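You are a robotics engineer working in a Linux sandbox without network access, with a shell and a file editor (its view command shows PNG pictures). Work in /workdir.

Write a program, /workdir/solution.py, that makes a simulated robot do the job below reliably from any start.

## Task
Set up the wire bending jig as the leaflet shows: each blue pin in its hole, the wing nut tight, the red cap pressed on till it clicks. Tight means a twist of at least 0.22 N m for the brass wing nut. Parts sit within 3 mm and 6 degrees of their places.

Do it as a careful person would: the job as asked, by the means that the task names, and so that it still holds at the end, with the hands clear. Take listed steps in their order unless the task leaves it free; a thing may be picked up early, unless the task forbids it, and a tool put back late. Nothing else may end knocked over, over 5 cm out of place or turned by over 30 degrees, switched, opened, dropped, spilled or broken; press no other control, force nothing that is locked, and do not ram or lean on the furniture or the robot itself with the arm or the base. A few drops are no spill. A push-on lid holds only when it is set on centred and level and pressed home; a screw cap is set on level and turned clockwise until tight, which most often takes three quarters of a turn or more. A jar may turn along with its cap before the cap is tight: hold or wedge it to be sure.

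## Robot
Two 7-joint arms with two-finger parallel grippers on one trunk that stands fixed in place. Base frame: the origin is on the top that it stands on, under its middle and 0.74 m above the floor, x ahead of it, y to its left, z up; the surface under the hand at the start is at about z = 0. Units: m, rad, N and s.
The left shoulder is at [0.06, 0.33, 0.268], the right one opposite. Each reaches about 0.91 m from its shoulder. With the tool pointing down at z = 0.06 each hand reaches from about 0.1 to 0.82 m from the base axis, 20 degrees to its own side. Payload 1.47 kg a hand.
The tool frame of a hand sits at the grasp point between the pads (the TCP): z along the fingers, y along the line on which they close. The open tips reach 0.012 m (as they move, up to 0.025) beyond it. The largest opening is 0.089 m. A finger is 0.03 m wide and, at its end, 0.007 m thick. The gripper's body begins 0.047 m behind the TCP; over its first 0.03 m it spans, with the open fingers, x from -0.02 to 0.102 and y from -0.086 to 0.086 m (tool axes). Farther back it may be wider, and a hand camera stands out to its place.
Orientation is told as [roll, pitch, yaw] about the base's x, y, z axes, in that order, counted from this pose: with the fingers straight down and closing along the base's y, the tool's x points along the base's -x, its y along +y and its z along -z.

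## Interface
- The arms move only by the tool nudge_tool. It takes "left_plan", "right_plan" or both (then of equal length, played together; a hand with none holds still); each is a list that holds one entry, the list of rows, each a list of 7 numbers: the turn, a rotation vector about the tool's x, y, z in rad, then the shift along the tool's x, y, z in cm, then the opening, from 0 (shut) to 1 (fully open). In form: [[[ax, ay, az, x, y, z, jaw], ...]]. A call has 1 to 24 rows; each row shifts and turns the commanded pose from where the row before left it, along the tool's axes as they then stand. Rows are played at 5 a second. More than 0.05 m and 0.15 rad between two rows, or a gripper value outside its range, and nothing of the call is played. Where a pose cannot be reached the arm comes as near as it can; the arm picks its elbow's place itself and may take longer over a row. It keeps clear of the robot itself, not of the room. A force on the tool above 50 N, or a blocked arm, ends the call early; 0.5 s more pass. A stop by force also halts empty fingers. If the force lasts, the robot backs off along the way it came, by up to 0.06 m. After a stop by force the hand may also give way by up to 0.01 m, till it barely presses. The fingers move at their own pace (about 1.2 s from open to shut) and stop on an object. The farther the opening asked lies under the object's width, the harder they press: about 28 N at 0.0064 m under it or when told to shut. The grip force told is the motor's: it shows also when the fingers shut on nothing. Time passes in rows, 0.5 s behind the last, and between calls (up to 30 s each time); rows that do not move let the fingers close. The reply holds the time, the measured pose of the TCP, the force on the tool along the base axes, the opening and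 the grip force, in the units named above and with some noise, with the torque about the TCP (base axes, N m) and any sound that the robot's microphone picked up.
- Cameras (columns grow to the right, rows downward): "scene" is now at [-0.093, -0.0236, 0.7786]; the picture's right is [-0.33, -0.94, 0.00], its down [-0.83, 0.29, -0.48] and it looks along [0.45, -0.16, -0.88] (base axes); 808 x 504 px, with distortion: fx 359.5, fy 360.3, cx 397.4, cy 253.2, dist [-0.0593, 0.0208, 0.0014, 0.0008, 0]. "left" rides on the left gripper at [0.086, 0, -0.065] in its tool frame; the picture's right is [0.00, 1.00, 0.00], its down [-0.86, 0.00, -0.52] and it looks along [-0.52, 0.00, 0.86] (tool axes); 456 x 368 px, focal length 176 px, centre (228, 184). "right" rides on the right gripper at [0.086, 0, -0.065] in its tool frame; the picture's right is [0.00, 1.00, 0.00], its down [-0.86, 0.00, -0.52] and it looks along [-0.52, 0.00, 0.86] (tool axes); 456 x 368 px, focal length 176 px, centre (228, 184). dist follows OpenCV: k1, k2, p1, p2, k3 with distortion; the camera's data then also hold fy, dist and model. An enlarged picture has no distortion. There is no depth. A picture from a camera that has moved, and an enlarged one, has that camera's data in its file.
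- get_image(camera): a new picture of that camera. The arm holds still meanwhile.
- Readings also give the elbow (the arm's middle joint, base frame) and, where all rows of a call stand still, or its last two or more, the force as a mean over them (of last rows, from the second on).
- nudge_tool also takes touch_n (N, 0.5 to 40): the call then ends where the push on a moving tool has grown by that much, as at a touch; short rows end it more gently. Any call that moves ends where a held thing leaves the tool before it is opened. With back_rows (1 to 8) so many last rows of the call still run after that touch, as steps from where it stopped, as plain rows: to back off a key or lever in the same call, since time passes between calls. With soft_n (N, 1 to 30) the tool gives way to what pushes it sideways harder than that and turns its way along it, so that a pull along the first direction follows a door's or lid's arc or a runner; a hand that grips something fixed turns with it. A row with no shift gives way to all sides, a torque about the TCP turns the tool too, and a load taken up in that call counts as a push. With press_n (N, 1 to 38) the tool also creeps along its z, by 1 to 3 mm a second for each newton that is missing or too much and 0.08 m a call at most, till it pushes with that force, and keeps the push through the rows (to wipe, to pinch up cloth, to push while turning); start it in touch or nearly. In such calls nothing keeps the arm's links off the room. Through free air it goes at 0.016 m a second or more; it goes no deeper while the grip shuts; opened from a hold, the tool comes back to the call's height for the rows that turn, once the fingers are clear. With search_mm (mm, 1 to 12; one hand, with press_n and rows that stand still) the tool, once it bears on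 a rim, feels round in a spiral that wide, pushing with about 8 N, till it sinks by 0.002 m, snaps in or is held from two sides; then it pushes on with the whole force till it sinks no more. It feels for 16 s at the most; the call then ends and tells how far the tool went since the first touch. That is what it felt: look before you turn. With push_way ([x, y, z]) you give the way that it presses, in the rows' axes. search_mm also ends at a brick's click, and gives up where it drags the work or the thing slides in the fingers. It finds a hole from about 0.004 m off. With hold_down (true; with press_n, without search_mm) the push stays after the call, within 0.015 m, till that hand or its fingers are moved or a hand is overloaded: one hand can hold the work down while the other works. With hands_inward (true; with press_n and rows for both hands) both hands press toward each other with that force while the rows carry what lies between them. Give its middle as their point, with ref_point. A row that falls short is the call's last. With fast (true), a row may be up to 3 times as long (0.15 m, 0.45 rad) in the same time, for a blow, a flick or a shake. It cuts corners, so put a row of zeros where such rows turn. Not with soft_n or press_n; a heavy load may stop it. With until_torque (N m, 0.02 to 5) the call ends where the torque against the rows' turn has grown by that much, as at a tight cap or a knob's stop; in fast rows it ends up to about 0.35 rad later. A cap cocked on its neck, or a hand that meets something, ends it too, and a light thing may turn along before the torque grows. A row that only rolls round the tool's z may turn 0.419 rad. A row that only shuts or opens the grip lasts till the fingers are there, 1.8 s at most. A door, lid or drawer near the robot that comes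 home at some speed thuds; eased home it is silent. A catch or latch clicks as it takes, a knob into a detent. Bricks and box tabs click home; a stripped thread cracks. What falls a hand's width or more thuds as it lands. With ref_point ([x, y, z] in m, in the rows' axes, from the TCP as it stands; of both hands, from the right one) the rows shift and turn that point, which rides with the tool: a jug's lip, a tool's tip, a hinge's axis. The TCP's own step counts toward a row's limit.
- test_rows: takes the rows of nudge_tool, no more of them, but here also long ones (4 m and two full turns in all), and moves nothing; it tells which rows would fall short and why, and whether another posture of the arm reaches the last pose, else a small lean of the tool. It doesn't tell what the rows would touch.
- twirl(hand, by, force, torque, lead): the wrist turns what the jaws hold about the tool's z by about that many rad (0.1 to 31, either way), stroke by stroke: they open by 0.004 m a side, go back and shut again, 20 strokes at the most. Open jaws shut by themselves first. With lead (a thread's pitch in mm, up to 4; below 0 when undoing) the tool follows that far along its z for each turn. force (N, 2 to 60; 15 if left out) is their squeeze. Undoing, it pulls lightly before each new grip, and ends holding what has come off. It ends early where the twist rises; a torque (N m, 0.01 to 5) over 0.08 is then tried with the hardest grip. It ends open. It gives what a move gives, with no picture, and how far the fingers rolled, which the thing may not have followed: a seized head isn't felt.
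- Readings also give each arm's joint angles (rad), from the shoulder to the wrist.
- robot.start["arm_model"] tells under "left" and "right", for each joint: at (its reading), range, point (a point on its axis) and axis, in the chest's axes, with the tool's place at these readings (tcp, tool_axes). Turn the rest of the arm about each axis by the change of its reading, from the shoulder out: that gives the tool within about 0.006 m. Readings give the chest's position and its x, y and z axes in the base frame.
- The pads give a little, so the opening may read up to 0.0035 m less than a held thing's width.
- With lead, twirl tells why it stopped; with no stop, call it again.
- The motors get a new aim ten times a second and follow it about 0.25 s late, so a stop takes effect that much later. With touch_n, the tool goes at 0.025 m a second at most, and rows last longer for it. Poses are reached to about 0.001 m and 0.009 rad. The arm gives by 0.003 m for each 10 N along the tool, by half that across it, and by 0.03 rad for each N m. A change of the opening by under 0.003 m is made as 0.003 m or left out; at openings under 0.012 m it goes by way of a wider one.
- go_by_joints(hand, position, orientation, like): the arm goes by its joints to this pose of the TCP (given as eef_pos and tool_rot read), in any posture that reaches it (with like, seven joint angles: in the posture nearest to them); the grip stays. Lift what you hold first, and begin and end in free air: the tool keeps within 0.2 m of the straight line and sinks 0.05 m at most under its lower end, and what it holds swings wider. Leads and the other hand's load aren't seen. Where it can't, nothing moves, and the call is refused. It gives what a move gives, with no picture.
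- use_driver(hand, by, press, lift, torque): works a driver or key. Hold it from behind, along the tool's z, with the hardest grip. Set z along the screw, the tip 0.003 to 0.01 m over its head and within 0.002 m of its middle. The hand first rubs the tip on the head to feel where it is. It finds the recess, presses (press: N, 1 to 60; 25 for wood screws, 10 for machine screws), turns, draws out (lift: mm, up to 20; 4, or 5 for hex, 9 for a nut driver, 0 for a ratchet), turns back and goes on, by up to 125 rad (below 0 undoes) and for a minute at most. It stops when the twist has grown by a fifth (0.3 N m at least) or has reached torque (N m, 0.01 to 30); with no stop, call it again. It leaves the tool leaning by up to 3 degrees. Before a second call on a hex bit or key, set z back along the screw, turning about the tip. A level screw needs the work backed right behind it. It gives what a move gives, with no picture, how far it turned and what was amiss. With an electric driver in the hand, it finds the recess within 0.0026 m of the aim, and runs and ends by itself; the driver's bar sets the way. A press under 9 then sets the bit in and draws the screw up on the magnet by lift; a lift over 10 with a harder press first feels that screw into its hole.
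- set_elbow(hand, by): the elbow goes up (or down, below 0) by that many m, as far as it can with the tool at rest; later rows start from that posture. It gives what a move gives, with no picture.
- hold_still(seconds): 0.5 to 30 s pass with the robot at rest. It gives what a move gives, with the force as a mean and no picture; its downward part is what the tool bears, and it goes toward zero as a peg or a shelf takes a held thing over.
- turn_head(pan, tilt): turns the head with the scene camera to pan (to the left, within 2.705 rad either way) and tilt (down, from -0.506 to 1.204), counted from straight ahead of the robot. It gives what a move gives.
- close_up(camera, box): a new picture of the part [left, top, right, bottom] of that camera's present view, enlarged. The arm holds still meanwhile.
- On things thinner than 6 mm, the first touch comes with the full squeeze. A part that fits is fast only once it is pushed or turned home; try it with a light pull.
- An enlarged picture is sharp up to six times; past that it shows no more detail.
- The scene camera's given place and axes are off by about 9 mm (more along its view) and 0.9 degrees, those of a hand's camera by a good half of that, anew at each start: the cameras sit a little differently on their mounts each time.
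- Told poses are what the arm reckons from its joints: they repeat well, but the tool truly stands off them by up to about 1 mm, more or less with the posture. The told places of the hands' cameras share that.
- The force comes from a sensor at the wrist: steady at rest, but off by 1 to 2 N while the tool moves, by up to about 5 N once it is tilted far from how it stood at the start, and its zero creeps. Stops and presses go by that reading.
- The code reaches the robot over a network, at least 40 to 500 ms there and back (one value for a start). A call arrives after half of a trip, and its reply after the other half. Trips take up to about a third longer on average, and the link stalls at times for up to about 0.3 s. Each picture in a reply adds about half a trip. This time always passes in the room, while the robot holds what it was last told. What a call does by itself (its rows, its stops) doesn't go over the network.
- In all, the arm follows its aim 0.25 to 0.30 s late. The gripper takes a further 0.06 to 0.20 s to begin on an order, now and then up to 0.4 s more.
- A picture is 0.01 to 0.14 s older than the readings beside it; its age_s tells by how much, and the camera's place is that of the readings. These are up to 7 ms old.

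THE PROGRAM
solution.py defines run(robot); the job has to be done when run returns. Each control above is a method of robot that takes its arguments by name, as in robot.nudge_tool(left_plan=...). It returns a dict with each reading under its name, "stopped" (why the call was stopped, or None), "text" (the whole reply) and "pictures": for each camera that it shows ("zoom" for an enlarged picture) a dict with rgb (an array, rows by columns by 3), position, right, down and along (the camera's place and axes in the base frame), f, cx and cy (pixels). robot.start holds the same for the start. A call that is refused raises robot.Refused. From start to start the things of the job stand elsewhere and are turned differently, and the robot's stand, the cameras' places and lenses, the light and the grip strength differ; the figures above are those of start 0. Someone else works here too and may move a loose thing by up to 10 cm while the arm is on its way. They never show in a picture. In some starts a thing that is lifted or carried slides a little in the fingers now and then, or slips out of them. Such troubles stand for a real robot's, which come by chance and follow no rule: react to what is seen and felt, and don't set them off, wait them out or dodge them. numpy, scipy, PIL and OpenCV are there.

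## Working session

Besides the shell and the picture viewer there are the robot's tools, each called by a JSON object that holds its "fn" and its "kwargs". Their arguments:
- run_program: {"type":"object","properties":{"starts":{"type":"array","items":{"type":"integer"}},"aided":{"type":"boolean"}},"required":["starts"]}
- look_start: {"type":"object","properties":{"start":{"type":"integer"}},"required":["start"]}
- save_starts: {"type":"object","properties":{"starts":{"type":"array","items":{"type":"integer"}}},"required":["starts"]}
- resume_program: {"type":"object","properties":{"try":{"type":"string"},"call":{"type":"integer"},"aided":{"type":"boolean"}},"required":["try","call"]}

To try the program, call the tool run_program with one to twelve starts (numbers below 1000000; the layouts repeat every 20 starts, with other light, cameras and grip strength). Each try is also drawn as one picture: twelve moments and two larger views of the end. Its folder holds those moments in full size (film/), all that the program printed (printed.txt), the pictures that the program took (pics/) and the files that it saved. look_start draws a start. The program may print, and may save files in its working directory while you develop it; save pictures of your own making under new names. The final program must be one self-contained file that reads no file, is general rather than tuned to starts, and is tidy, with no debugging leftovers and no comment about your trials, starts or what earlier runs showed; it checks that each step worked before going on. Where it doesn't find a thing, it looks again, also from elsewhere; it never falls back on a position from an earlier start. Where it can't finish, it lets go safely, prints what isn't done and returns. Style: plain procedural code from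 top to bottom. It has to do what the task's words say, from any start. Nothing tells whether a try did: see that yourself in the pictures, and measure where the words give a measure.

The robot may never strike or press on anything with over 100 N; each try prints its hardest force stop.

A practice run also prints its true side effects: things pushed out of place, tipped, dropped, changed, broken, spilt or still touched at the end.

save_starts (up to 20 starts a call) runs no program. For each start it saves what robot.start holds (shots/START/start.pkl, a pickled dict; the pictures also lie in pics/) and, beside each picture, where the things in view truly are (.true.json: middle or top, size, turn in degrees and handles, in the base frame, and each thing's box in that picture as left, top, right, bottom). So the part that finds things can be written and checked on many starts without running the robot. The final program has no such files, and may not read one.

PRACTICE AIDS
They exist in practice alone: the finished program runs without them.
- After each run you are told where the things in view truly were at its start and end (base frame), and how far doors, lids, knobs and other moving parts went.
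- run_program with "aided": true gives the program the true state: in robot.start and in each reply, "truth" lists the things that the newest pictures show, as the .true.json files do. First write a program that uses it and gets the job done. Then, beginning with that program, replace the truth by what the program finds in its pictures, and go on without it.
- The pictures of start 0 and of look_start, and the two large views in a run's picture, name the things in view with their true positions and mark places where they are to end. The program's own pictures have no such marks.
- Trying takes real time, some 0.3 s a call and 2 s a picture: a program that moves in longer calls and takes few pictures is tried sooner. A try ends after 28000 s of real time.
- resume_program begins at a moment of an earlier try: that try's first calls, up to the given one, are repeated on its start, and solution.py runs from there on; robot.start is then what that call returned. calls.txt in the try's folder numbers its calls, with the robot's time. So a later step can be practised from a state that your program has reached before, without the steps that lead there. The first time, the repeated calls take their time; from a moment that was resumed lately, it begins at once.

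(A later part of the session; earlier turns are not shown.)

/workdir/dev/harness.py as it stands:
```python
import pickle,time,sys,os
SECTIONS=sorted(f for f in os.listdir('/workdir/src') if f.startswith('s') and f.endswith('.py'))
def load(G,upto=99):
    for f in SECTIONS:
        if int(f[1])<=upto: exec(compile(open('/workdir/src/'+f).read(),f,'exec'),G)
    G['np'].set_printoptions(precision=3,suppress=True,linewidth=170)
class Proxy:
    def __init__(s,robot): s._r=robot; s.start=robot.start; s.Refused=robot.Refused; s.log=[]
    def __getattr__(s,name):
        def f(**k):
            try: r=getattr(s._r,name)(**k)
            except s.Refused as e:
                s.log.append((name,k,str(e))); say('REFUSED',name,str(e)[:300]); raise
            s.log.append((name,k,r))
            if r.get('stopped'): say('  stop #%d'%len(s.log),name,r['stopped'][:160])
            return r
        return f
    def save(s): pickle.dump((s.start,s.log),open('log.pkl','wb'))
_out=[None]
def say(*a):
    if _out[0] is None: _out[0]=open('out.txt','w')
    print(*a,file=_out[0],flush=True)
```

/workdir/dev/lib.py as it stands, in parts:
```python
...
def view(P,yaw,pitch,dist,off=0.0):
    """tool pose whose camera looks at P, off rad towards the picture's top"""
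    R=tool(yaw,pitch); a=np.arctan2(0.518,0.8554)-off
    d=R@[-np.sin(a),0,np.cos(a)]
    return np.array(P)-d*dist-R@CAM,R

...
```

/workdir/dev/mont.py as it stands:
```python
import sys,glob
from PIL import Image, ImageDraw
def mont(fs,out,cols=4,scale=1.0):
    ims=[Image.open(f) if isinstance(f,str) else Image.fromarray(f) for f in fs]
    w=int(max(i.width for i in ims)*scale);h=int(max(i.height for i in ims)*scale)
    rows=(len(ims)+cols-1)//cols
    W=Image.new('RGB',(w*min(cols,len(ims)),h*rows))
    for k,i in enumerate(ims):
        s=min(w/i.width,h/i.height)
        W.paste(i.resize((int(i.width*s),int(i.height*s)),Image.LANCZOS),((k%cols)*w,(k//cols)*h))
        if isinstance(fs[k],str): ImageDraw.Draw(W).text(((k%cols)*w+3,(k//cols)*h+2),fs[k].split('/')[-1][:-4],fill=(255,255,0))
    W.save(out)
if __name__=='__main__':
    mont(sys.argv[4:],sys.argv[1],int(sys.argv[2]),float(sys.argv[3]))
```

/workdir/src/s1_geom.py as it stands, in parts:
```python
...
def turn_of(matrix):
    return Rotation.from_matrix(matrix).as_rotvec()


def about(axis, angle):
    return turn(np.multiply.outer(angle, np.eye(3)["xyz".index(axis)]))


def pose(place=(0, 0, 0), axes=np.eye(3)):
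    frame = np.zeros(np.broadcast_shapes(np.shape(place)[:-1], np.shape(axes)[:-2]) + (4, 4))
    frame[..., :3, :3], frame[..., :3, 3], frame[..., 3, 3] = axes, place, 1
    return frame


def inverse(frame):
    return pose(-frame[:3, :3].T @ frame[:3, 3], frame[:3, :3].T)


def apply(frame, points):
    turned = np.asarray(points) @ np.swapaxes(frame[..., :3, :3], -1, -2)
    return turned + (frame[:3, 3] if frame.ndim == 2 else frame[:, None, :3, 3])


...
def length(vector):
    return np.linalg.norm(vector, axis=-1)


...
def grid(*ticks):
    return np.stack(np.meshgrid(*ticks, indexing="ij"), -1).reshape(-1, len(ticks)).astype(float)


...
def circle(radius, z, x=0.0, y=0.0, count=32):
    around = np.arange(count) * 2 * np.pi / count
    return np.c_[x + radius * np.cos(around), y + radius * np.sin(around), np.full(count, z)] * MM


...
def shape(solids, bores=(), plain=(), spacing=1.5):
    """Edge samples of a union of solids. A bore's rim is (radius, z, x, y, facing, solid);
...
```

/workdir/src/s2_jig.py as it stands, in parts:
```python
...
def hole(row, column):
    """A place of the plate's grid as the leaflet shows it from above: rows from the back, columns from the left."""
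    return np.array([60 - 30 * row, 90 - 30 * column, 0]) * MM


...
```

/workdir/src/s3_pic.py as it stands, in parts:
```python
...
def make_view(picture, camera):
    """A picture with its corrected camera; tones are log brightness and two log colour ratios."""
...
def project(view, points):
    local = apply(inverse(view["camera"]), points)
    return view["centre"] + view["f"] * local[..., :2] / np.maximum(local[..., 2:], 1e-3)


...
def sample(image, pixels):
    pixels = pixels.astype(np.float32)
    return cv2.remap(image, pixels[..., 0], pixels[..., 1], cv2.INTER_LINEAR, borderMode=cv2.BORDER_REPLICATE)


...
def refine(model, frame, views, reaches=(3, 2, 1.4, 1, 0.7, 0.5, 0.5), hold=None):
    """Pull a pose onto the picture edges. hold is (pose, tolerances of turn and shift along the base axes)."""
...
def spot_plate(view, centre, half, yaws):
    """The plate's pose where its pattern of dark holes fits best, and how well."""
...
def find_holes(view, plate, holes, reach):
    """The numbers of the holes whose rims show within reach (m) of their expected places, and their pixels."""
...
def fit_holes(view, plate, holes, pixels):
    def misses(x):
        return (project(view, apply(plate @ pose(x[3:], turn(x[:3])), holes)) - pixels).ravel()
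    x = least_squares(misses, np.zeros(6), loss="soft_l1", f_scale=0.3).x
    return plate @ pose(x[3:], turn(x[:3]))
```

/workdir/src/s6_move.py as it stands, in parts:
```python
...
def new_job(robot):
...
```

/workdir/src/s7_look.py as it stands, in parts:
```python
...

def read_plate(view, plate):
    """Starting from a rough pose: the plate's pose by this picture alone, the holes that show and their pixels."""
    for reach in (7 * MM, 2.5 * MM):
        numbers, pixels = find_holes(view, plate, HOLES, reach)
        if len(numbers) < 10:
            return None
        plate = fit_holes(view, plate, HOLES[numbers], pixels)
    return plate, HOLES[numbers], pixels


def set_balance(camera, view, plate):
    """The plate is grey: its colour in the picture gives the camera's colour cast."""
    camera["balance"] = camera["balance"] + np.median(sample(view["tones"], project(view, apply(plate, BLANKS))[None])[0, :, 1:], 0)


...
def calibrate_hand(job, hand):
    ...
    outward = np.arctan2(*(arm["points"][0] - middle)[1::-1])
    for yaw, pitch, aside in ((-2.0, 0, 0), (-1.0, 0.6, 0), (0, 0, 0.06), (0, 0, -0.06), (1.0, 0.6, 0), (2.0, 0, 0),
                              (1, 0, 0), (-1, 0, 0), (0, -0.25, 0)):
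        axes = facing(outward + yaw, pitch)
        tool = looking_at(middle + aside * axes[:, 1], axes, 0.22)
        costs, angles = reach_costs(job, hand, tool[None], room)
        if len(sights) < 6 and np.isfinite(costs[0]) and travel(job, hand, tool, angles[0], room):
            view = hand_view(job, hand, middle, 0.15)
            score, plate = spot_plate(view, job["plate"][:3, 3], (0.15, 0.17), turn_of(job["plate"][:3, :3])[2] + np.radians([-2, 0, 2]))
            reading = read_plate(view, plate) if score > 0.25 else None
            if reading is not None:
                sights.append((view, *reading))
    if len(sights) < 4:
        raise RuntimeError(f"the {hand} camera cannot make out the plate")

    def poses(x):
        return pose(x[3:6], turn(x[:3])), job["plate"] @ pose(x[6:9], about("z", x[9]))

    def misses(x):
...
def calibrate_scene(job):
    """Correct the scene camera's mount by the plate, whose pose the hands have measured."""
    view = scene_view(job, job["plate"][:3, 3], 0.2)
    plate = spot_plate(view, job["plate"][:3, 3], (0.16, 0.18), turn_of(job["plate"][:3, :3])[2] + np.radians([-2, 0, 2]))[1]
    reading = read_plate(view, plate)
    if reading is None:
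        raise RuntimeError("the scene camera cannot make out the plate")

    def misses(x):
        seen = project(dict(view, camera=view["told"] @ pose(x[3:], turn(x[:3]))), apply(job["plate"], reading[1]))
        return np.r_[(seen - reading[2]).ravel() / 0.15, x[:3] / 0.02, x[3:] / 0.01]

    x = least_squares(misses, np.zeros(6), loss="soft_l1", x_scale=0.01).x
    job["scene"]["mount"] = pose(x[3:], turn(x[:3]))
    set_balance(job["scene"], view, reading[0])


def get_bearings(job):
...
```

```bash
cd /workdir && cat > dev/t4.py <<'EOF'
import sys; sys.path.insert(0,'/workdir/dev')
from harness import *
load(globals())
for run in sys.argv[1:]:
  st,log=pickle.load(open(run+'/log.pkl','rb')); job=pickle.load(open(run+'/survey.pkl','rb'))[0]
  P=job['plate'].copy(); P[:3,:3]=np.eye(3)
  print(run)
  for h in HANDS:
    last=None
    for n,k,r in log:
        if isinstance(r,dict) and 'left_eef_pos' in r: last=r
        if n=='close_up' and k['camera']==h:
            v=make_view(r['pictures']['zoom'],dict(mount=np.eye(4),balance=np.zeros(2)))
            score,plate=spot_plate(v,P[:3,3],(0.15,0.17),np.radians([-2,0,2]))
            rd=read_plate(v,plate)
            if rd is None: print(h,score,None); continue
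            D=inverse(P)@rd[0]
            res=length(project(v,apply(rd[0],rd[1]))-rd[2])
            print(h,round(score,2),(plate[:3,3]-P[:3,3])/MM,len(rd[1]),D[:3,3]/MM,np.degrees(turn_of(D[:3,:3])),res.mean().round(2),res.max().round(2))
EOF
python dev/t4.py runs/016_start38 runs/015_start22
```

```text
runs/016_start38
left 1.21 [ 6. -2.  0.] 23 [ 2.225 -4.91  -1.443] [ 0.025 -0.349  0.201] 0.01 0.03
left 1.18 [2. 2. 0.] 24 [ 6.311 -0.837 -1.067] [ 0.379 -0.059  0.207] 0.01 0.03
left 1.28 [2. 8. 0.] 24 [ 4.964  3.454 -1.303] [0.274 0.23  0.16 ] 0.01 0.03
left 1.27 [32.  8.  0.] 19 [35.17   3.534 -1.642] [0.261 0.175 0.188] 0.03 0.23
left 1.25 [ 0. 10.  0.] 24 [ 0.32   5.127 -0.499] [-0.012  0.473  0.183] 0.01 0.02
left 1.25 [-6.  8.  0.] 24 [-3.569  2.325 -0.541] [-0.252  0.334  0.106] 0.01 0.02
right 1.29 [10.  2.  0.] 24 [ 4.924  0.596 -1.308] [-0.153 -0.125 -0.31 ] 0.01 0.02
right 1.18 [6. 4. 0.] 24 [ 0.879  4.219 -1.757] [ 0.228 -0.103 -0.108] 0.01 0.02
right 1.24 [-10.   4.   0.] 24 [-5.133  2.699 -1.517] [ 0.217  0.144 -0.303] 0.01 0.03
right 1.2 [-10.   2.   0.] 24 [-5.459  2.138 -1.977] [ 0.229  0.133 -0.286] 0.01 0.02
right 1.21 [-8.  2.  0.] 24 [-6.885 -2.308 -1.516] [ 0.055  0.423 -0.191] 0.01 0.02
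right 1.2 [-6. -2.  0.] 24 [-2.309 -6.897 -1.566] [-0.077  0.369 -0.296] 0.01 0.02
runs/015_start22
left 1.17 [4. 4. 0.] 24 [-1.37  -0.216 11.056] [ 0.127 -0.158 -0.124] 0.01 0.03
left 1.15 [0. 4. 0.] 24 [ 1.556  4.458 10.22 ] [ 0.093 -0.22  -0.069] 0.01 0.02
left 1.2 [0. 6. 0.] 24 [ 3.276 -2.472 11.06 ] [ 0.049  0.036 -0.14 ] 0.01 0.02
left 1.24 [24.  0.  0.] 19 [32.93  -2.431 10.715] [ 0.099  0.109 -0.108] 0.01 0.03
left 1.16 [-2.  0.  0.] 24 [-2.268 -1.715 10.36 ] [ 0.089  0.086 -0.111] 0.01 0.03
left 1.21 [ 0. -2.  0.] 24 [ 3.039  2.616 10.787] [-0.075 -0.061 -0.151] 0.01 0.03
right 1.27 [0. 2. 0.] 24 [ 3.851 -4.757  7.497] [0.256 0.389 0.481] 0.01 0.02
right 1.2 [0. 2. 0.] 24 [ 0.275  1.601 10.159] [-0.374  0.287  0.224] 0.01 0.02
right 1.23 [-8.  4.  0.] 24 [0.992 5.705 7.291] [-0.317 -0.118  0.544] 0.01 0.02
right 1.22 [0. 4. 0.] 24 [1.651 6.416 7.731] [-0.321 -0.142  0.536] 0.01 0.02
right 1.19 [-4.  2.  0.] 24 [-3.14   0.419  9.788] [ 0.046 -0.703  0.265] 0.01 0.02
right 1.19 [-4.  2.  0.] 24 [-7.727 -0.819  7.202] [ 0.382 -0.422  0.53 ] 0.01 0.03
```

```bash
cd /workdir && head -24 truth20.txt | cut -c1-170; cat dev/base.py; cat > dev/t5.py <<'EOF'
import sys; sys.path.insert(0,'/workdir/dev')
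from harness import *
load(globals())
job,views,truth,later=pickle.load(open(sys.argv[1]+'/survey.pkl','rb'))
ims=[v['rgb'] for v in views]
print([ (v['rgb'].shape, round(v['f'])) for v in views])
im=np.vstack([np.hstack([ims[3],ims[4],ims[5]]),np.hstack([ims[0],ims[1],ims[2]]),np.hstack([ims[6],ims[7],ims[7]*0])])
cv2.imwrite('pics/tiles.png',cv2.resize(im,None,fx=0.8,fy=0.8,interpolation=cv2.INTER_AREA)[...,::-1])
print(truth[0] if isinstance(truth,list) else list(truth.items())[0])
EOF
python dev/t5.py runs/015_start28
```

```text
start 0
   leaflet [0.631, -0.103, 0.133] -90.0 0 [0.0, 0.265] 
   board [0.365, -0.12, 0.014] -90.0 0 [0.0, 0.028] 
   lever [0.45, -0.395, 0.028] 0.0 0 [0.022, 0.034] 
   pin [0.376, 0.265, 0.034] -137.0 0 [0.014, 0.054] 
   pin [0.392, 0.191, 0.034] -89.0 0 [0.014, 0.054] 
   pin [0.409, 0.278, 0.034] 177.0 0 [0.014, 0.054] 
   pin [0.45, 0.065, 0.034] -90.0 0 [0.014, 0.054] 
   pin [0.495, 0.1, 0.034] 132.0 0 [0.014, 0.054] 
   plate [0.385, -0.12, 0.041] -90.0 0 [0.014, 0.067] 
   bar [0.207, -0.333, 0.014] -131.0 10 [-0.002, 0.03] 
   black [0.225, -0.142, 0.022] -179.0 0 [0.014, 0.03] 
   black [0.341, 0.151, 0.022] 65.0 0 [0.014, 0.03] 
   brass [0.27, -0.029, 0.022] -11.0 0 [0.014, 0.03] 
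   collar [0.355, -0.287, 0.019] 41.0 0 [0.014, 0.024] 
   block [0.197, 0.134, 0.015] 177.0 0 [0.0, 0.03] 
start 1
   leaflet [0.594, 0.039, 0.133] -92.0 0 [0.0, 0.265] 
   lever [0.4, -0.345, 0.028] 0.0 0 [0.022, 0.034] 
   pin [0.317, 0.358, 0.034] -84.0 0 [0.014, 0.054] 
   pin [0.438, 0.233, 0.034] 100.0 0 [0.014, 0.054] 
   pin [0.44, 0.195, 0.034] 92.0 0 [0.014, 0.054] 
   pin [0.455, -0.136, 0.034] -142.0 0 [0.014, 0.054] 
   pin [0.463, 0.148, 0.034] 75.0 0 [0.014, 0.054] 
import sys,pickle,time; sys.path.insert(0,'/workdir/dev')
for f in ('v_geom','v_pic','v_parts','v_search'): exec(open(f'/workdir/dev/{f}.py').read())
from mont import mont
np.set_printoptions(precision=3,suppress=True,linewidth=150)
def load(run):
    st,log=pickle.load(open(run+'/log.pkl','rb')); idx=pickle.load(open(run+'/idx.pkl','rb'))
    return st,log,idx
def draw(model,frame,view,scale=2,img=None):
    if img is None: img=cv2.resize(np.clip(view['rgb']*(120/view['rgb'].mean()),0,255).astype(np.uint8),None,fx=scale,fy=scale,interpolation=cv2.INTER_CUBIC)
    i,o=visible_edges(model,apply(inverse(frame),view['camera'][:3,3]))
    P=apply(frame,model['at'][i]); k=unblocked(view,P)
    for p,oo in zip(project(view,P)[k],o[k]):
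        cv2.circle(img,tuple(int(v) for v in np.clip((p+.5)*scale-.5,-999,9999)*16),14,(255,0,255) if oo else (0,255,255),-1,cv2.LINE_AA,4)
    return img
NAME={'blue forming pin':'pin','large black former':'black former','small brass former':'brass former','white pivot collar':'collar','red pivot cap':'cap','yellow stop block':'block','green clamp bar':'bar','brass wing nut':'nut','bending lever':'lever'}
def balance_of(v,F):
    px=project(v,apply(F,BLANKS)); return np.median(sample(v['tones'],px[None])[0,:,1:],0)
[((507, 808, 3), 1448), ((507, 808, 3), 1326), ((507, 808, 3), 1409), ((507, 808, 3), 1600), ((507, 808, 3), 1503), ((507, 808, 3), 1574), ((507, 808, 3), 922), ((507, 808, 3), 2073)]
{'name': 'blue forming pin', 'centre': [0.5, 0.407, 0.034], 'size': [0.012, 0.012, 0.04], 'yaw': 93.0, 'tilt': 0, 'foot_top_z': [0.014, 0.054]}
```

View /workdir/pics/tiles.png

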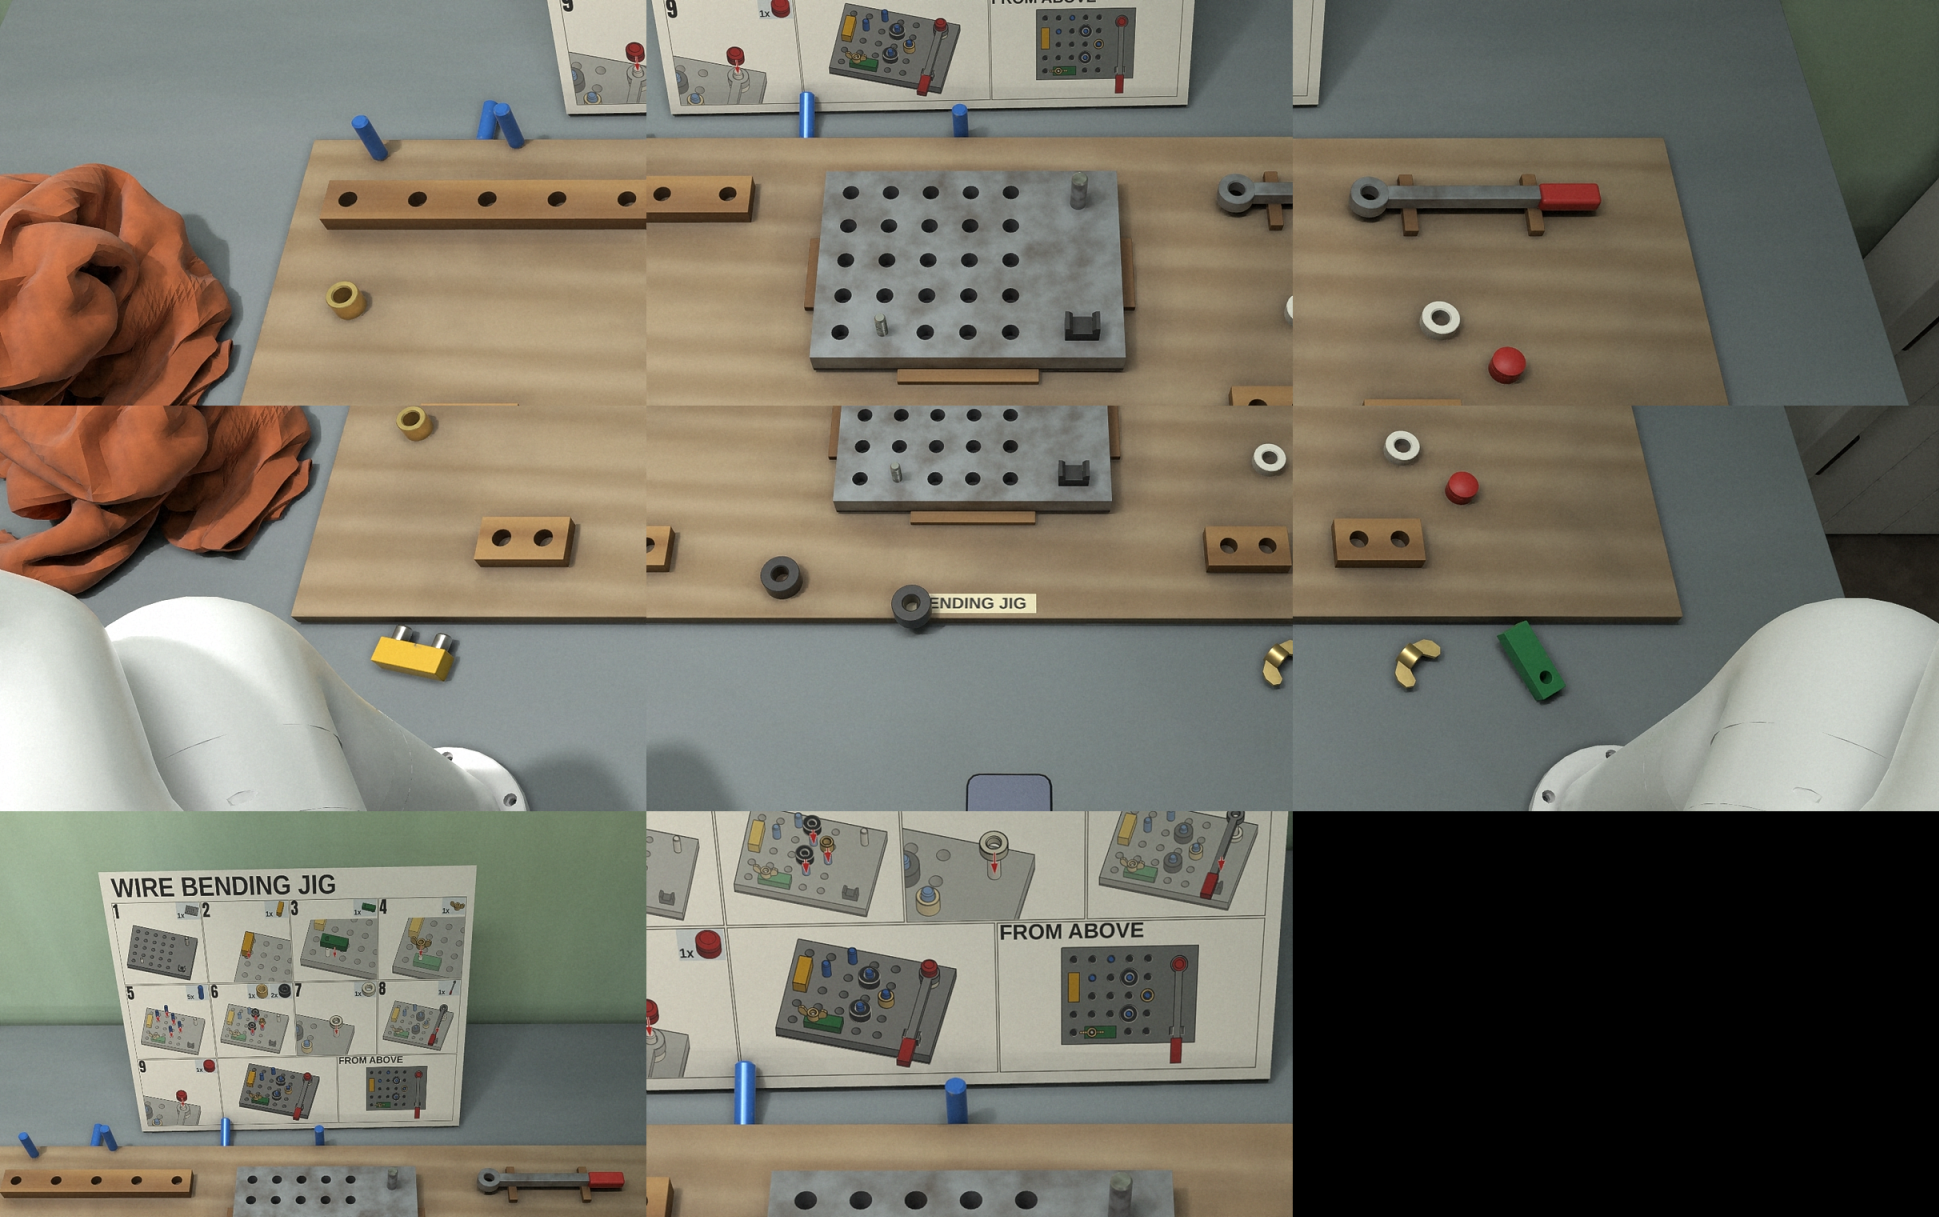

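```bash
cd /workdir && cat > dev/t5.py <<'EOF'
import sys,glob; sys.path.insert(0,'/workdir/dev')
from harness import *
load(globals())
ims=[]
for run in sorted(glob.glob('runs/01[56]_*')):
    job,views,truth,later=pickle.load(open(run+'/survey.pkl','rb'))
    L=[t for t in truth if 'leaflet' in t['name']][0]
    c=np.array(L['centre']); yaw=np.radians(L['yaw']+90)
    F=pose(c,about('z',yaw)@about('y',np.radians(36)))
    us,vs=np.meshgrid(np.linspace(0.08,-0.2,380),np.linspace(-0.07,-0.165,130))
    pts=np.dstack([0*us,us,vs])
    v=views[6]
    im=sample(v['rgb'],project(v,apply(F,pts)))
    ims.append(np.clip(im*(150/im.mean()),0,255).astype(np.uint8))
    print(run[-2:],(c-job['plate'][:3,3]).round(3),L['yaw'],L['size'],end=' | ')
cv2.imwrite('pics/leaf.png',np.vstack([np.hstack(ims[i:i+4]) for i in range(0,20,4)])[...,::-1])
EOF
python dev/t5.py
```

```text
20 [0.246 0.017 0.097] -90.0 [0.42, 0.193, 0.265] | 21 [0.259 0.109 0.097] -92.0 [0.42, 0.193, 0.265] | 22 [ 0.26  -0.001  0.097] -90.0 [0.42, 0.193, 0.265] | 23 [ 0.26  -0.     0.097] -90.0 [0.42, 0.193, 0.265] | 24 [0.253 0.125 0.097] -89.0 [0.42, 0.193, 0.265] | 25 [ 0.262 -0.088  0.097] -89.0 [0.42, 0.193, 0.265] | 26 [0.26  0.031 0.097] -91.0 [0.42, 0.193, 0.265] | Traceback (most recent call last):
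  File "/workdir/dev/t5.py", line 7, in <module>
    L=[t for t in truth if 'leaflet' in t['name']][0]
      ~~~~~~~~~~~~~~~~~~~~~~~~~~~~~~~~~~~~~~~~~~~~^^^
IndexError: list index out of range
```

View /workdir/pics/leaf.png

```text
The path /workdir/pics/leaf.png does not exist. Please provide a valid path.
```

```bash
cd /workdir && python - <<'EOF'
import re
s=open('dev/t5.py').read()
s=s.replace("L=[t for t in truth if 'leaflet' in t['name']][0]","L=[t for t in truth+sum(later,[]) if 'leaflet' in t['name']][0]")
s=s.replace(",L['size'],end",",end")
open('dev/t5.py','w').write(s)
EOF
python dev/t5.py
```

```text
20 [0.246 0.017 0.097] -90.0 | 21 [0.259 0.109 0.097] -92.0 | 22 [ 0.26  -0.001  0.097] -90.0 | 23 [ 0.26  -0.     0.097] -90.0 | 24 [0.253 0.125 0.097] -89.0 | 25 [ 0.262 -0.088  0.097] -89.0 | 26 [0.26  0.031 0.097] -91.0 | Traceback (most recent call last):
  File "/workdir/dev/t5.py", line 7, in <module>
    L=[t for t in truth+sum(later,[]) if 'leaflet' in t['name']][0]
      ~~~~~~~~~~~~~~~~~~~~~~~~~~~~~~~~~~~~~~~~~~~~~~~~~~~~~~~~~~^^^
IndexError: list index out of range
```

View /workdir/pics/leaf.png

```text
The path /workdir/pics/leaf.png does not exist. Please provide a valid path.
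```

```bash
cd /workdir && python - <<'EOF'
import pickle,glob
for run in sorted(glob.glob('runs/01[56]_*'))[6:9]:
    job,views,truth,later=pickle.load(open(run+'/survey.pkl','rb'))
    print(run,sorted(set(t['name'] for t in truth+sum(later,[]))),[len(l) for l in later])
EOF
grep -c leaflet truth20.txt; grep leaflet truth20.txt | cut -c1-60
```

```text
runs/015_start26 ['bending jig leaflet', 'bending jig work board', 'bending lever', 'blue forming pin', 'brass wing nut', 'drilled jig plate', 'green clamp bar', 'large black former', 'orange work t-shirt', 'red pivot cap', 'small brass former', 'white pivot collar', 'yellow stop block'] [16, 16, 14, 14, 14, 14, 14, 15, 16, 16, 16, 16, 16, 16, 16, 16, 16, 16, 16, 16, 15, 14, 14, 16, 16, 16, 16, 16, 16, 16, 16, 16, 16, 16, 16, 14, 14, 14, 14, 14, 14, 14, 14, 14, 14, 14]
runs/015_start27 ['bending jig work board', 'bending lever', 'blue forming pin', 'brass wing nut', 'drilled jig plate', 'green clamp bar', 'large black former', 'orange work t-shirt', 'red pivot cap', 'small brass former', 'white pivot collar', 'yellow stop block'] [16, 16, 14, 14, 14, 14, 14, 15, 16, 16, 16, 16, 16, 16, 16, 16, 16, 16, 16, 16, 15, 14, 14, 16, 16, 16, 16, 16, 16, 16, 16, 16, 16, 16, 16, 14, 14, 14, 14, 14, 14, 14, 14, 14, 14, 14]
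runs/015_start28 ['bending jig work board', 'bending lever', 'blue forming pin', 'brass wing nut', 'drilled jig plate', 'green clamp bar', 'large black former', 'orange work t-shirt', 'red pivot cap', 'small brass former', 'white pivot collar', 'yellow stop block'] [16, 16, 14, 14, 14, 14, 14, 15, 16, 16, 16, 16, 16, 16, 16, 16, 16, 16, 16, 16, 15, 14, 14, 16, 16, 16, 16, 16, 16, 16, 16, 16, 16, 16, 16, 14, 14, 14, 14, 14, 14, 14, 14, 14, 14, 14]
9
   leaflet [0.631, -0.103, 0.133] -90.0 0 [0.0, 0.265] 
   leaflet [0.594, 0.039, 0.133] -92.0 0 [0.0, 0.265] 
   leaflet [0.595, 0.03, 0.133] -90.0 0 [0.0, 0.265] 
   leaflet [0.647, -0.158, 0.133] -89.0 0 [0.0, 0.265] 
   leaflet [0.644, 0.011, 0.133] -91.0 0 [0.0, 0.265] 
   leaflet [0.643, -0.007, 0.133] -91.0 0 [0.0, 0.265] 
   leaflet [0.584, 0.08, 0.133] -89.0 0 [0.0, 0.265] 
   leaflet [0.645, 0.048, 0.133] -88.0 0 [0.0, 0.265] 
   leaflet [0.645, 0.03, 0.133] -90.0 0 [0.0, 0.265] 
```

```bash
cd /workdir && cat > dev/t5.py <<'EOF'
import sys,glob; sys.path.insert(0,'/workdir/dev')
from harness import *
load(globals())
ims=[]
W,H=0.42,0.327
def outline(m):
    a=np.linspace(-1,1,12)[1:-1]
    return np.vstack([grid([0],a*W/2,[-m,H+m]),grid([0],[-W/2-m,W/2+m],(a+1)*H/2)])
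sheet=shape([box((0,3),(-210,210),(0,327))],spacing=5)
for run in sorted(glob.glob('runs/01[56]_*')):
    job,views,truth,later=pickle.load(open(run+'/survey.pkl','rb'))
    v=views[6]; P=job['plate']
    t=time.time()
    g=grid(np.arange(0.13,0.22,0.003),np.arange(-0.2,0.2,0.004),np.radians(np.arange(-4,5,2)))
    F=pose(g*[1,1,0]+P[:3,3]*[1,1,0],about('z',g[:,2])@about('y',0.628))
    light=v['tones'][...,0]
    sc=(sample(light,project(v,apply(F,outline(-0.003))))-sample(light,project(v,apply(F,outline(0.003))))).clip(0,0.3).mean(1)
    F=F[sc.argmax()]
    F2=refine(sheet,F,[v],(5,4,3,2,2),hold=(F,[0.001,0.03,0.03,0.01,0.01,0.002]))
    us,vs=np.meshgrid(np.linspace(0.08,-0.2,380),np.linspace(0.095,0.0,130))
    pts=np.dstack([0*us,us,vs])
    im=sample(v['rgb'],project(v,apply(F2,pts)))
    ims.append(np.clip(im*(150/im.mean()),0,255).astype(np.uint8))
    L=[t for t in truth+sum(later,[]) if 'leaflet' in t['name']]
    print(run[-2:],sc.max().round(2),(F[:3,3]-P[:3,3]*[1,1,0])/MM,(F2[:3,3]-P[:3,3]*[1,1,0])/MM,np.degrees(turn_of(F2[:3,:3])),(apply(F2,[0,0,H/2])-L[0]['centre'])/MM if L else '',round(time.time()-t,2))
cv2.imwrite('pics/leaf.png',np.vstack([np.hstack(ims[i:i+4]) for i in range(0,20,4)])[...,::-1])
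EOF
python dev/t5.py
```

```text
20 0.19 [142.  16.   0.] [148.091  15.9    -6.518] [-0.009 34.387  0.055] [-5.213 -0.541 -4.591] 0.1
21 0.16 [166. 108.   0.] [173.68  107.352 -10.06 ] [ 0.656 31.635 -1.631] [ 0.461 -4.715 -3.864] 0.09
22 0.15 [166.  -4.   0.] [175.16   -4.421 -10.339] [ 0.064 31.325  0.023] [ 0.272 -3.92  -3.672] 0.06
23 0.14 [169.  -8.   0.] [175.618  -4.957 -10.193] [ 0.099 31.496 -0.127] [ 0.724 -5.053 -3.78 ] 0.06
24 0.14 [160. 124.   0.] [162.169 122.674  -3.342] [-0.14  33.807  0.258] [ 0.034 -1.45  -0.487] 0.06
25 0.18 [157. -92.   0.] [164.29  -90.767  -6.609] [-0.418 34.225  1.283] [-6.22  -1.074 -4.425] 0.06
26 0.15 [166.  28.   0.] [174.748  26.947 -10.235] [ 0.367 31.44  -0.674] [ 0.233 -5.45  -3.743] 0.06
27 0.17 [130.  -4.   0.] [145.487  -1.693 -12.242] [-0.477 32.32   1.237]  0.06
28 0.16 [157.  28.   0.] [178.146  30.561 -15.261] [ 0.177 31.076 -0.522]  0.06
29 0.16 [166. -40.   0.] [174.531 -40.247  -9.995] [ 0.461 31.403 -0.985]  0.06
30 0.16 [160. -20.   0.] [170.356 -20.088 -10.048] [ 0.661 31.531 -1.59 ] [ 1.602 -5.001 -3.696] 0.06
31 0.14 [166.  40.   0.] [176.014  37.893 -12.728] [ 0.692 30.493 -1.962]  0.06
32 0.16 [154. 104.   0.] [160.069 102.121  -6.325] [-0.128 32.395  0.526] [ 0.285 -2.719 -1.269] 0.06
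33 0.14 [145.   0.   0.] [149.938  -0.488 -12.834] [ 0.014 30.527 -0.096]  0.06
34 0.15 [157.  -4.   0.] [163.342  -4.851  -9.26 ] [-0.156 31.698  0.621] [ 0.951 -4.441 -3.15 ] 0.06
35 0.18 [148. -32.   0.] [159.638 -32.85   -7.564] [ 0.235 33.912 -0.633] [-4.969 -0.476 -4.877] 0.06
36 0.14 [169.  72.   0.] [178.357  71.471 -12.492] [-0.523 30.644  1.276]  0.06
37 0.15 [169.   0.   0.] [176.103   1.21  -10.692] [-0.533 31.442  1.625] [ 1.957  4.006 -4.203] 0.07
38 0.15 [133.  -8.   0.] [153.11   -6.38  -15.443] [-0.407 31.161  1.503]  0.06
39 0.16 [169.  -4.   0.] [176.273  -4.164 -10.641] [ 0.034 31.338  0.087]  0.06
```

View /workdir/pics/leaf.png

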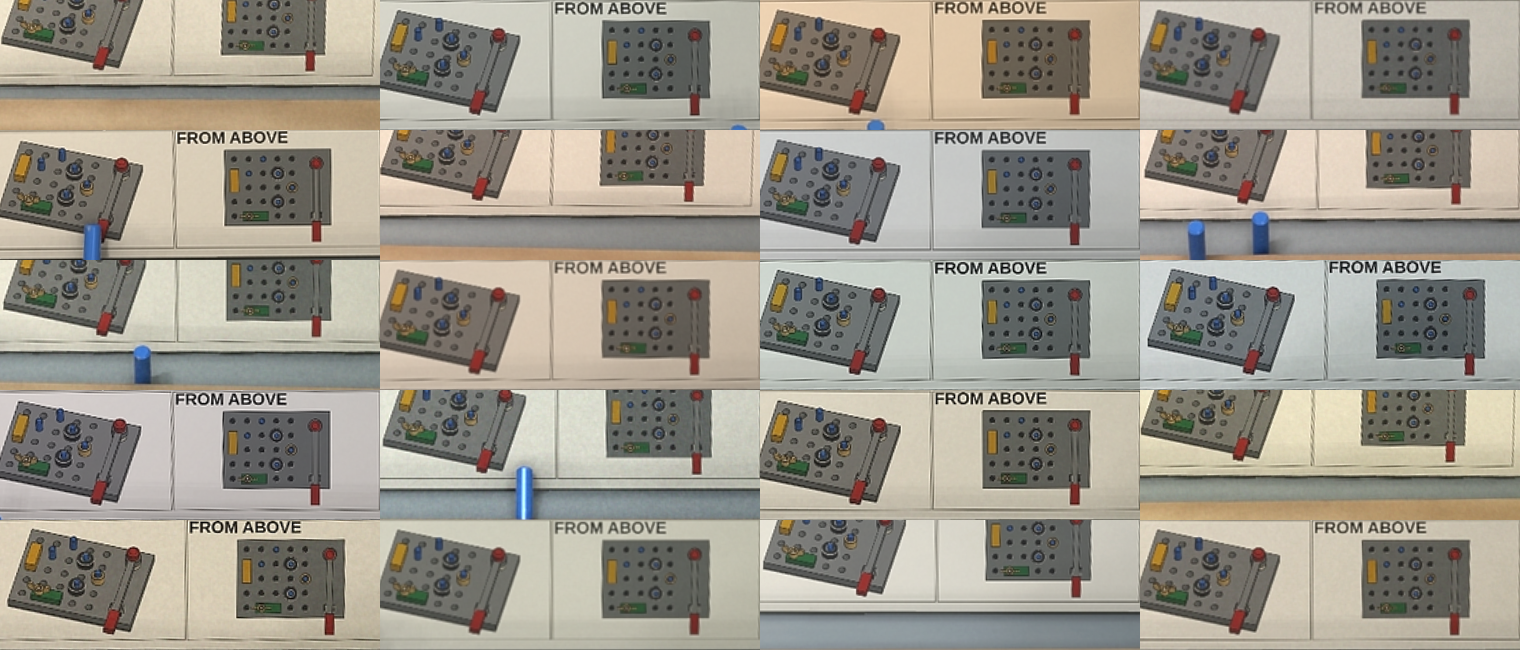

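```bash
cd /workdir && sed -i 's/W,H=0.42,0.327/W,H=0.42,0.297/; s/(0,327)/(0,297)/; s/0.628/0.48/' dev/t5.py && python dev/t5.py
```

```text
20 0.23 [184.  16.   0.] [184.95   16.704  -1.57 ] [ 0.025 27.612 -0.05 ] [ 8.133  0.098 -2.983] 0.09
21 0.24 [178. 112.   0.] [173.053 110.588   3.77 ] [ 0.433 27.311 -1.718] [-17.778  -0.571   2.714] 0.07
22 0.23 [178.   0.   0.] [174.261  -0.224   3.36 ] [ 0.    27.147  0.19 ] [-17.871   0.548   2.501] 0.06
23 0.24 [178.   0.   0.] [174.499  -1.102   3.199] [ 0.046 27.024  0.1  ] [-18.339  -0.887   2.485] 0.07
24 0.22 [172. 124.   0.] [168.426 122.96    3.092] [-0.233 27.174  1.001] [-16.869  -0.566   2.2  ] 0.06
25 0.22 [199. -92.   0.] [201.012 -89.526  -1.676] [-0.319 27.605  1.258] [ 7.359 -0.453 -3.082] 0.07
26 0.21 [166.  28.   0.] [167.095  31.443  -1.041] [ 0.167 27.799 -0.767] [-23.445  -0.331  -2.679] 0.06
27 0.22 [172.  -4.   0.] [173.274  -1.455  -1.2  ] [-0.381 27.689  1.485]  0.07
28 0.21 [202.  28.   0.] [201.183  30.197  -1.223] [ 0.114 27.604 -0.598]  0.06
29 0.21 [166. -32.   0.] [167.231 -35.322  -1.332] [ 0.253 27.64  -1.139]  0.06
30 0.22 [163. -16.   0.] [163.057 -15.692  -1.17 ] [ 0.403 27.78  -1.753] [-21.975   0.324  -2.788] 0.06
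31 0.22 [166.  32.   0.] [166.243  33.37   -1.152] [ 0.512 27.813 -2.187]  0.06
32 0.22 [154. 104.   0.] [155.96  103.662  -1.404] [-0.163 27.816  0.614] [-22.125  -1.153  -3.064] 0.06
33 0.24 [178.   0.   0.] [175.856  -0.779   2.581] [ 0.014 26.712 -0.065]  0.06
34 0.23 [166.   0.   0.] [163.487  -2.108   3.346] [-0.201 27.264  0.742] [-16.79   -1.649   2.348] 0.06
35 0.22 [193. -36.   0.] [194.785 -32.726  -1.45 ] [ 0.185 27.596 -0.832] [ 7.749 -0.171 -2.844] 0.06
36 0.23 [169.  64.   0.] [169.105  64.994  -1.384] [-0.385 27.785  1.492]  0.06
37 0.22 [166.   4.   0.] [168.13    5.249  -1.263] [-0.47  27.762  1.817] [-22.131   7.649  -2.86 ] 0.06
38 0.22 [175.  -8.   0.] [176.257  -5.609  -1.564] [-0.364 27.718  1.375]  0.06
39 0.23 [169.   0.   0.] [168.169   0.208  -1.034] [-0.049 27.738  0.099]  0.06
```

```bash
cd /workdir && cat >> dev/harness.py <<'EOF'
NAME={'blue forming pin':'pin','large black former':'black former','small brass former':'brass former','white pivot collar':'collar','red pivot cap':'cap','yellow stop block':'block','green clamp bar':'bar','brass wing nut':'nut','bending lever':'lever'}
def drawer(G):
    np,cv2=G['np'],G['cv2']
    def draw(model,frame,view,scale=2,img=None,colour=(255,0,255)):
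        if img is None: img=cv2.resize(np.clip(view['rgb']*(120/view['rgb'].mean()),0,255).astype(np.uint8),None,fx=scale,fy=scale,interpolation=cv2.INTER_CUBIC)
        if frame is None: return img
        i,o=G['visible_edges'](model,G['apply'](G['inverse'](frame),view['camera'][:3,3]))
        P=G['apply'](frame,model['at'][i]); k=G['unblocked'](view,P)
        for p,oo in zip(G['project'](view,P)[k],o[k]):
            cv2.circle(img,tuple(int(v) for v in np.clip((p+.5)*scale-.5,-999,9999)*16),12,colour if oo else (0,255,255),-1,cv2.LINE_AA,4)
        return img
    return draw
EOF
sed -i 's/^    us,vs=.*//; s/^    pts=.*//; s/^    im=sample.*//; s/^    ims.append.*/    ims.append(drawer(globals())(sheet,F2,v,1)[:,100:700])/; s/^cv2.imwrite.*/cv2.imwrite("pics\/leaf.png",np.hstack([ims[0],ims[2],ims[8]])[...,::-1])/' dev/t5.py && python dev/t5.py >/dev/null
```

```text
(no output)
```

View /workdir/pics/leaf.png

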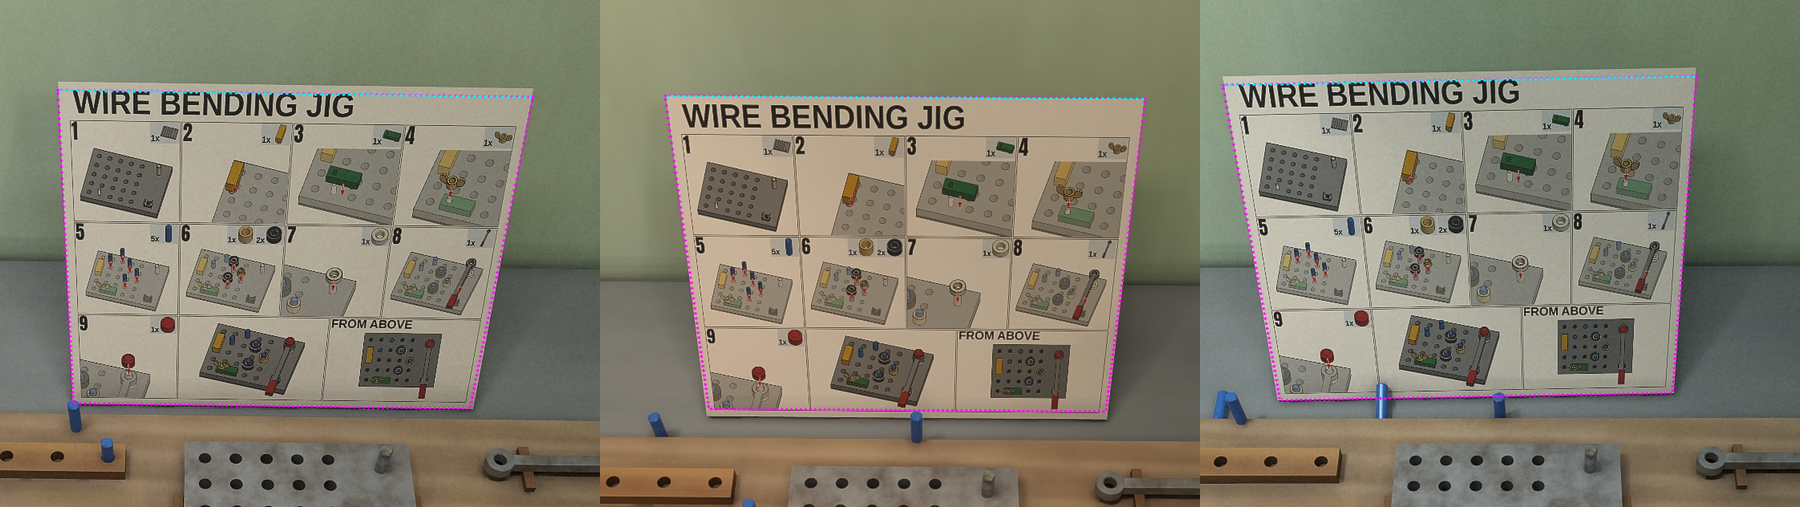

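```bash
cd /workdir && python - <<'EOF'
s=open('src/s7_look.py').read()
old=s[s.index('def read_plate'):s.index('def set_balance')]
new='''def read_plate(view, rough):
    """The plate's pose by this picture alone, the holes that show and their pixels; the rough pose may be a hole off."""
    plate = spot_plate(view, rough[:3, 3], (0.16, 0.18), turn_of(rough[:3, :3])[2] + np.radians([-2, 0, 2]))[1]
    lattice = np.array([hole(row, column) for row in range(-1, 6) for column in range(-1, 6)])
    found = lattice[find_holes(view, plate, lattice, 7 * MM)[0]]
    steps = grid(*[[0, -30, 30]] * 2, [0]) * MM
    plate = plate @ pose(max(steps, key=lambda step: (length(found[:, None] - step - HOLES) < MM).sum()))
    for reach in (7 * MM, 2.5 * MM):
        numbers, pixels = find_holes(view, plate, HOLES, reach)
        if len(numbers) < 20:
            return None
        plate = fit_holes(view, plate, HOLES[numbers], pixels)
    return plate, HOLES[numbers], pixels


'''
s=s.replace(old,new)
s=s.replace('''            score, plate = spot_plate(view, job["plate"][:3, 3], (0.15, 0.17), turn_of(job["plate"][:3, :3])[2] + np.radians([-2, 0, 2]))
            reading = read_plate(view, plate) if score > 0.25 else None
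''','''            reading = read_plate(view, job["plate"])
''')
s=s.replace('''    plate = spot_plate(view, job["plate"][:3, 3], (0.16, 0.18), turn_of(job["plate"][:3, :3])[2] + np.radians([-2, 0, 2]))[1]
    reading = read_plate(view, plate)
    if reading is None:
        raise RuntimeError("the scene''','''    reading = read_plate(view, job["plate"])
    if reading is None:
        raise RuntimeError("the scene''')
open('src/s7_look.py','w').write(s)
EOF
cat > dev/recal.py <<'EOF'
import sys,glob; sys.path.insert(0,'/workdir/dev')
from harness import *
load(globals())
os.makedirs('data',exist_ok=True)
for run in sorted(glob.glob('runs/01[56]_*')):
    st,log=pickle.load(open(run+'/log.pkl','rb')); old,views,truth,later=pickle.load(open(run+'/survey.pkl','rb'))
    pics={h:[r['pictures']['zoom'] for n,k,r in log if n=='close_up' and k['camera']==h] for h in HANDS+('scene',)}
    class R: start=st
    job=new_job(R); job['plate']=pose(old['plate'][:3,3]); job['scene']['whole']=old['scene']['whole']
    travel=lambda *a:True; park=lambda *a:None; reach_costs=lambda job,h,*a:([0 if pics[h] else np.inf],[0]); room_of=lambda j:None
    hand_view=lambda job,h,*a:make_view(pics[h].pop(0),job[h])
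    find_plate=lambda job:job['plate']
    scene_view=lambda job,*a:make_view(pics['scene'][-9],job['scene'])
    get_bearings(job)
    views=[make_view(p,job['scene']) for p in pics['scene'][-8:]]
    T=[t for t in truth if 'plate' in t['name']][0]
    print(run[-2:],*[(job[h]['plate'][:3,3]/MM-[*np.array(T['centre'][:2])/MM,36]).round(1) for h in HANDS],*[np.degrees(turn_of(job[h]['plate'][:3,:3])[2]).round(2) for h in HANDS],(job['scene']['mount'][:3,3]/MM).round(0))
    seen={}
    alltruth=max([truth]+later,key=lambda l:sum(t['name'] in NAME for t in l))
    pickle.dump(({k:v for k,v in job.items() if k not in('robot','ground')},views,alltruth,st['arm_model']),open('data/s%s.pkl'%run[-2:],'wb'))
EOF
python dev/recal.py
```

```text
20 [ 1.1  1.  -0.3] [-0.4  0.  -0.3] -0.21 -0.13 [-3. -4. -1.]
21 [ 0.8  1.  -1.1] [-0.6 -1.   0.1] -0.15 -0.1 [  5.  -9. -21.]
22 [ 1.7  0.8 -0.6] [-1.1  0.5  0.3] -0.05 0.02 [-6.  6.  7.]
23 [ 0.3  1.1 -0.5] [-0.1 -0.7 -0. ] 0.08 -0.15 [ 8. -2.  3.]
24 [0.8 0.9 0.4] [-0.8  0.   0.1] 0.01 -0.05 [-5. -3. -7.]
25 [-0.5 -1.5 -2.5] [ 0.5  0.7 -0.1] -0.1 0.05 [ 5. -1. 15.]
26 [-0.   0.2 -0.3] [-1.5 -0.  -0. ] -0.15 -0.0 [5. 2. 8.]
27 [-0.8 -0.3 -1.7] [ 0.7 -1.2  0.4] -0.07 0.11 [ 6. -4. -1.]Traceback (most recent call last):
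  File "/workdir/dev/recal.py", line 14, in <module>
    get_bearings(job)
    ~~~~~~~~~~~~^^^^^
  File "s7_look.py", line 131, in get_bearings
  File "s7_look.py", line 93, in calibrate_hand
RuntimeError: the left camera cannot make out the plate
```

```bash
cd /workdir && cat > dev/t4.py <<'EOF'
import sys; sys.path.insert(0,'/workdir/dev')
from harness import *
load(globals())
for run in sys.argv[1:]:
  st,log=pickle.load(open(run+'/log.pkl','rb')); job=pickle.load(open(run+'/survey.pkl','rb'))[0]
  P=job['plate'].copy(); P[:3,:3]=np.eye(3)
  ims=[]
  for h in HANDS[:1]:
    for n,k,r in log:
        if n=='close_up' and k['camera']==h:
            v=make_view(r['pictures']['zoom'],dict(mount=np.eye(4),balance=np.zeros(2)))
            score,plate=spot_plate(v,P[:3,3],(0.16,0.18),np.radians([-2,0,2]))
            lattice = np.array([hole(row, column) for row in range(-1, 6) for column in range(-1, 6)])
            nn,px=find_holes(v,plate,lattice,7*MM)
            rd=read_plate(v,P)
            print(h,round(score,2),(plate[:3,3]-P[:3,3])/MM,len(nn),None if rd is None else len(rd[1]))
            im=v['rgb'].copy()
            for p in px: cv2.circle(im,tuple(int(a) for a in p),3,(255,0,255),-1)
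            ims.append(im)
  cv2.imwrite('pics/t.png',np.hstack(ims[:4])[...,::-1])
EOF
python dev/t4.py runs/015_start28
```

```text
left 1.21 [2. 6. 0.] 25 24
left 1.16 [-2.  8.  0.] 24 24
left 1.28 [-2.  8.  0.] 18 None
left 1.23 [-6.  4.  0.] 20 None
left 1.19 [-6.  0.  0.] 26 24
left 1.21 [0. 0. 0.] 19 None
```

```bash
cd /workdir && python - <<'EOF'
s=open('src/s7_look.py').read()
s=s.replace('''    for reach in (7 * MM, 2.5 * MM):
        numbers, pixels = find_holes(view, plate, HOLES, reach)
        if len(numbers) < 20:''','''    for reach, least in ((7 * MM, 10), (5 * MM, 10), (2.5 * MM, 21)):
        numbers, pixels = find_holes(view, plate, HOLES, reach)
        if len(numbers) < least:''')
open('src/s7_look.py','w').write(s)
EOF
python dev/recal.py | tail -12
```

```text
23 [ 0.3  1.1 -0.5] [-0.1 -0.7 -0. ] 0.08 -0.14 [ 8. -2.  3.]
24 [0.8 0.9 0.4] [-0.8  0.   0.1] 0.01 -0.05 [-5. -3. -7.]
25 [-0.5 -1.5 -2.5] [ 0.5  0.8 -0. ] -0.1 0.03 [ 5. -1. 15.]
26 [-0.   0.2 -0.2] [-1.5 -0.  -0. ] -0.15 -0.0 [5. 2. 8.]
27 [-0.8 -0.3 -1.7] [ 0.7 -1.2  0.4] -0.07 0.11 [ 6. -4. -1.]
28 [-0.6  1.2 -0.5] [-0.1  0.   0.9] -0.03 0.11 [4. 3. 5.]
29 [-2.1  1.2  0.6] [ 1.3 -0.5 -0.2] -0.1 -0.01 [ 8.  6. 15.]
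30 [-1.2  1.1  0.5] [ 0.8 -0.9  0. ] 0.01 -0.01 [-2.  1. -3.]
31 [-0.1  1.4  0.3] [ 0.6 -1.6 -1.8] -0.27 0.07 [ -9. -10.  16.]
32 [ 0.3  0.9 -0.2] [-1.  -0.1 -0.4] 0.18 -0.1 [ 1. -1. 24.]
33 [-0.8 -0.4 -1.2] [ 1.4 -0.4  0.4] -0.04 -0.11 [ 12.  -1. -12.]
34 [-0.4  0.7 -0.6] [ 1.8 -1.7  0. ] 0.07 -0.12 [ 7.  1. -1.]Traceback (most recent call last):
  File "/workdir/dev/recal.py", line 14, in <module>
    get_bearings(job)
    ~~~~~~~~~~~~^^^^^
  File "s7_look.py", line 136, in get_bearings
  File "s7_look.py", line 112, in calibrate_scene
RuntimeError: the scene camera cannot make out the plate
```

```bash
cd /workdir && sed -i "s/for h in HANDS\[:1\]/for h in ['scene']/; s/ims\[:4\]/ims[1:2]/" dev/t4.py && python dev/t4.py runs/016_start35 | head -3
```

```text
scene 1.23 [-48.  14.   0.] 22 None
scene 1.24 [-48.  14.   0.] 23 None
scene 0.01 [-126.   88.    0.] 1 None
```

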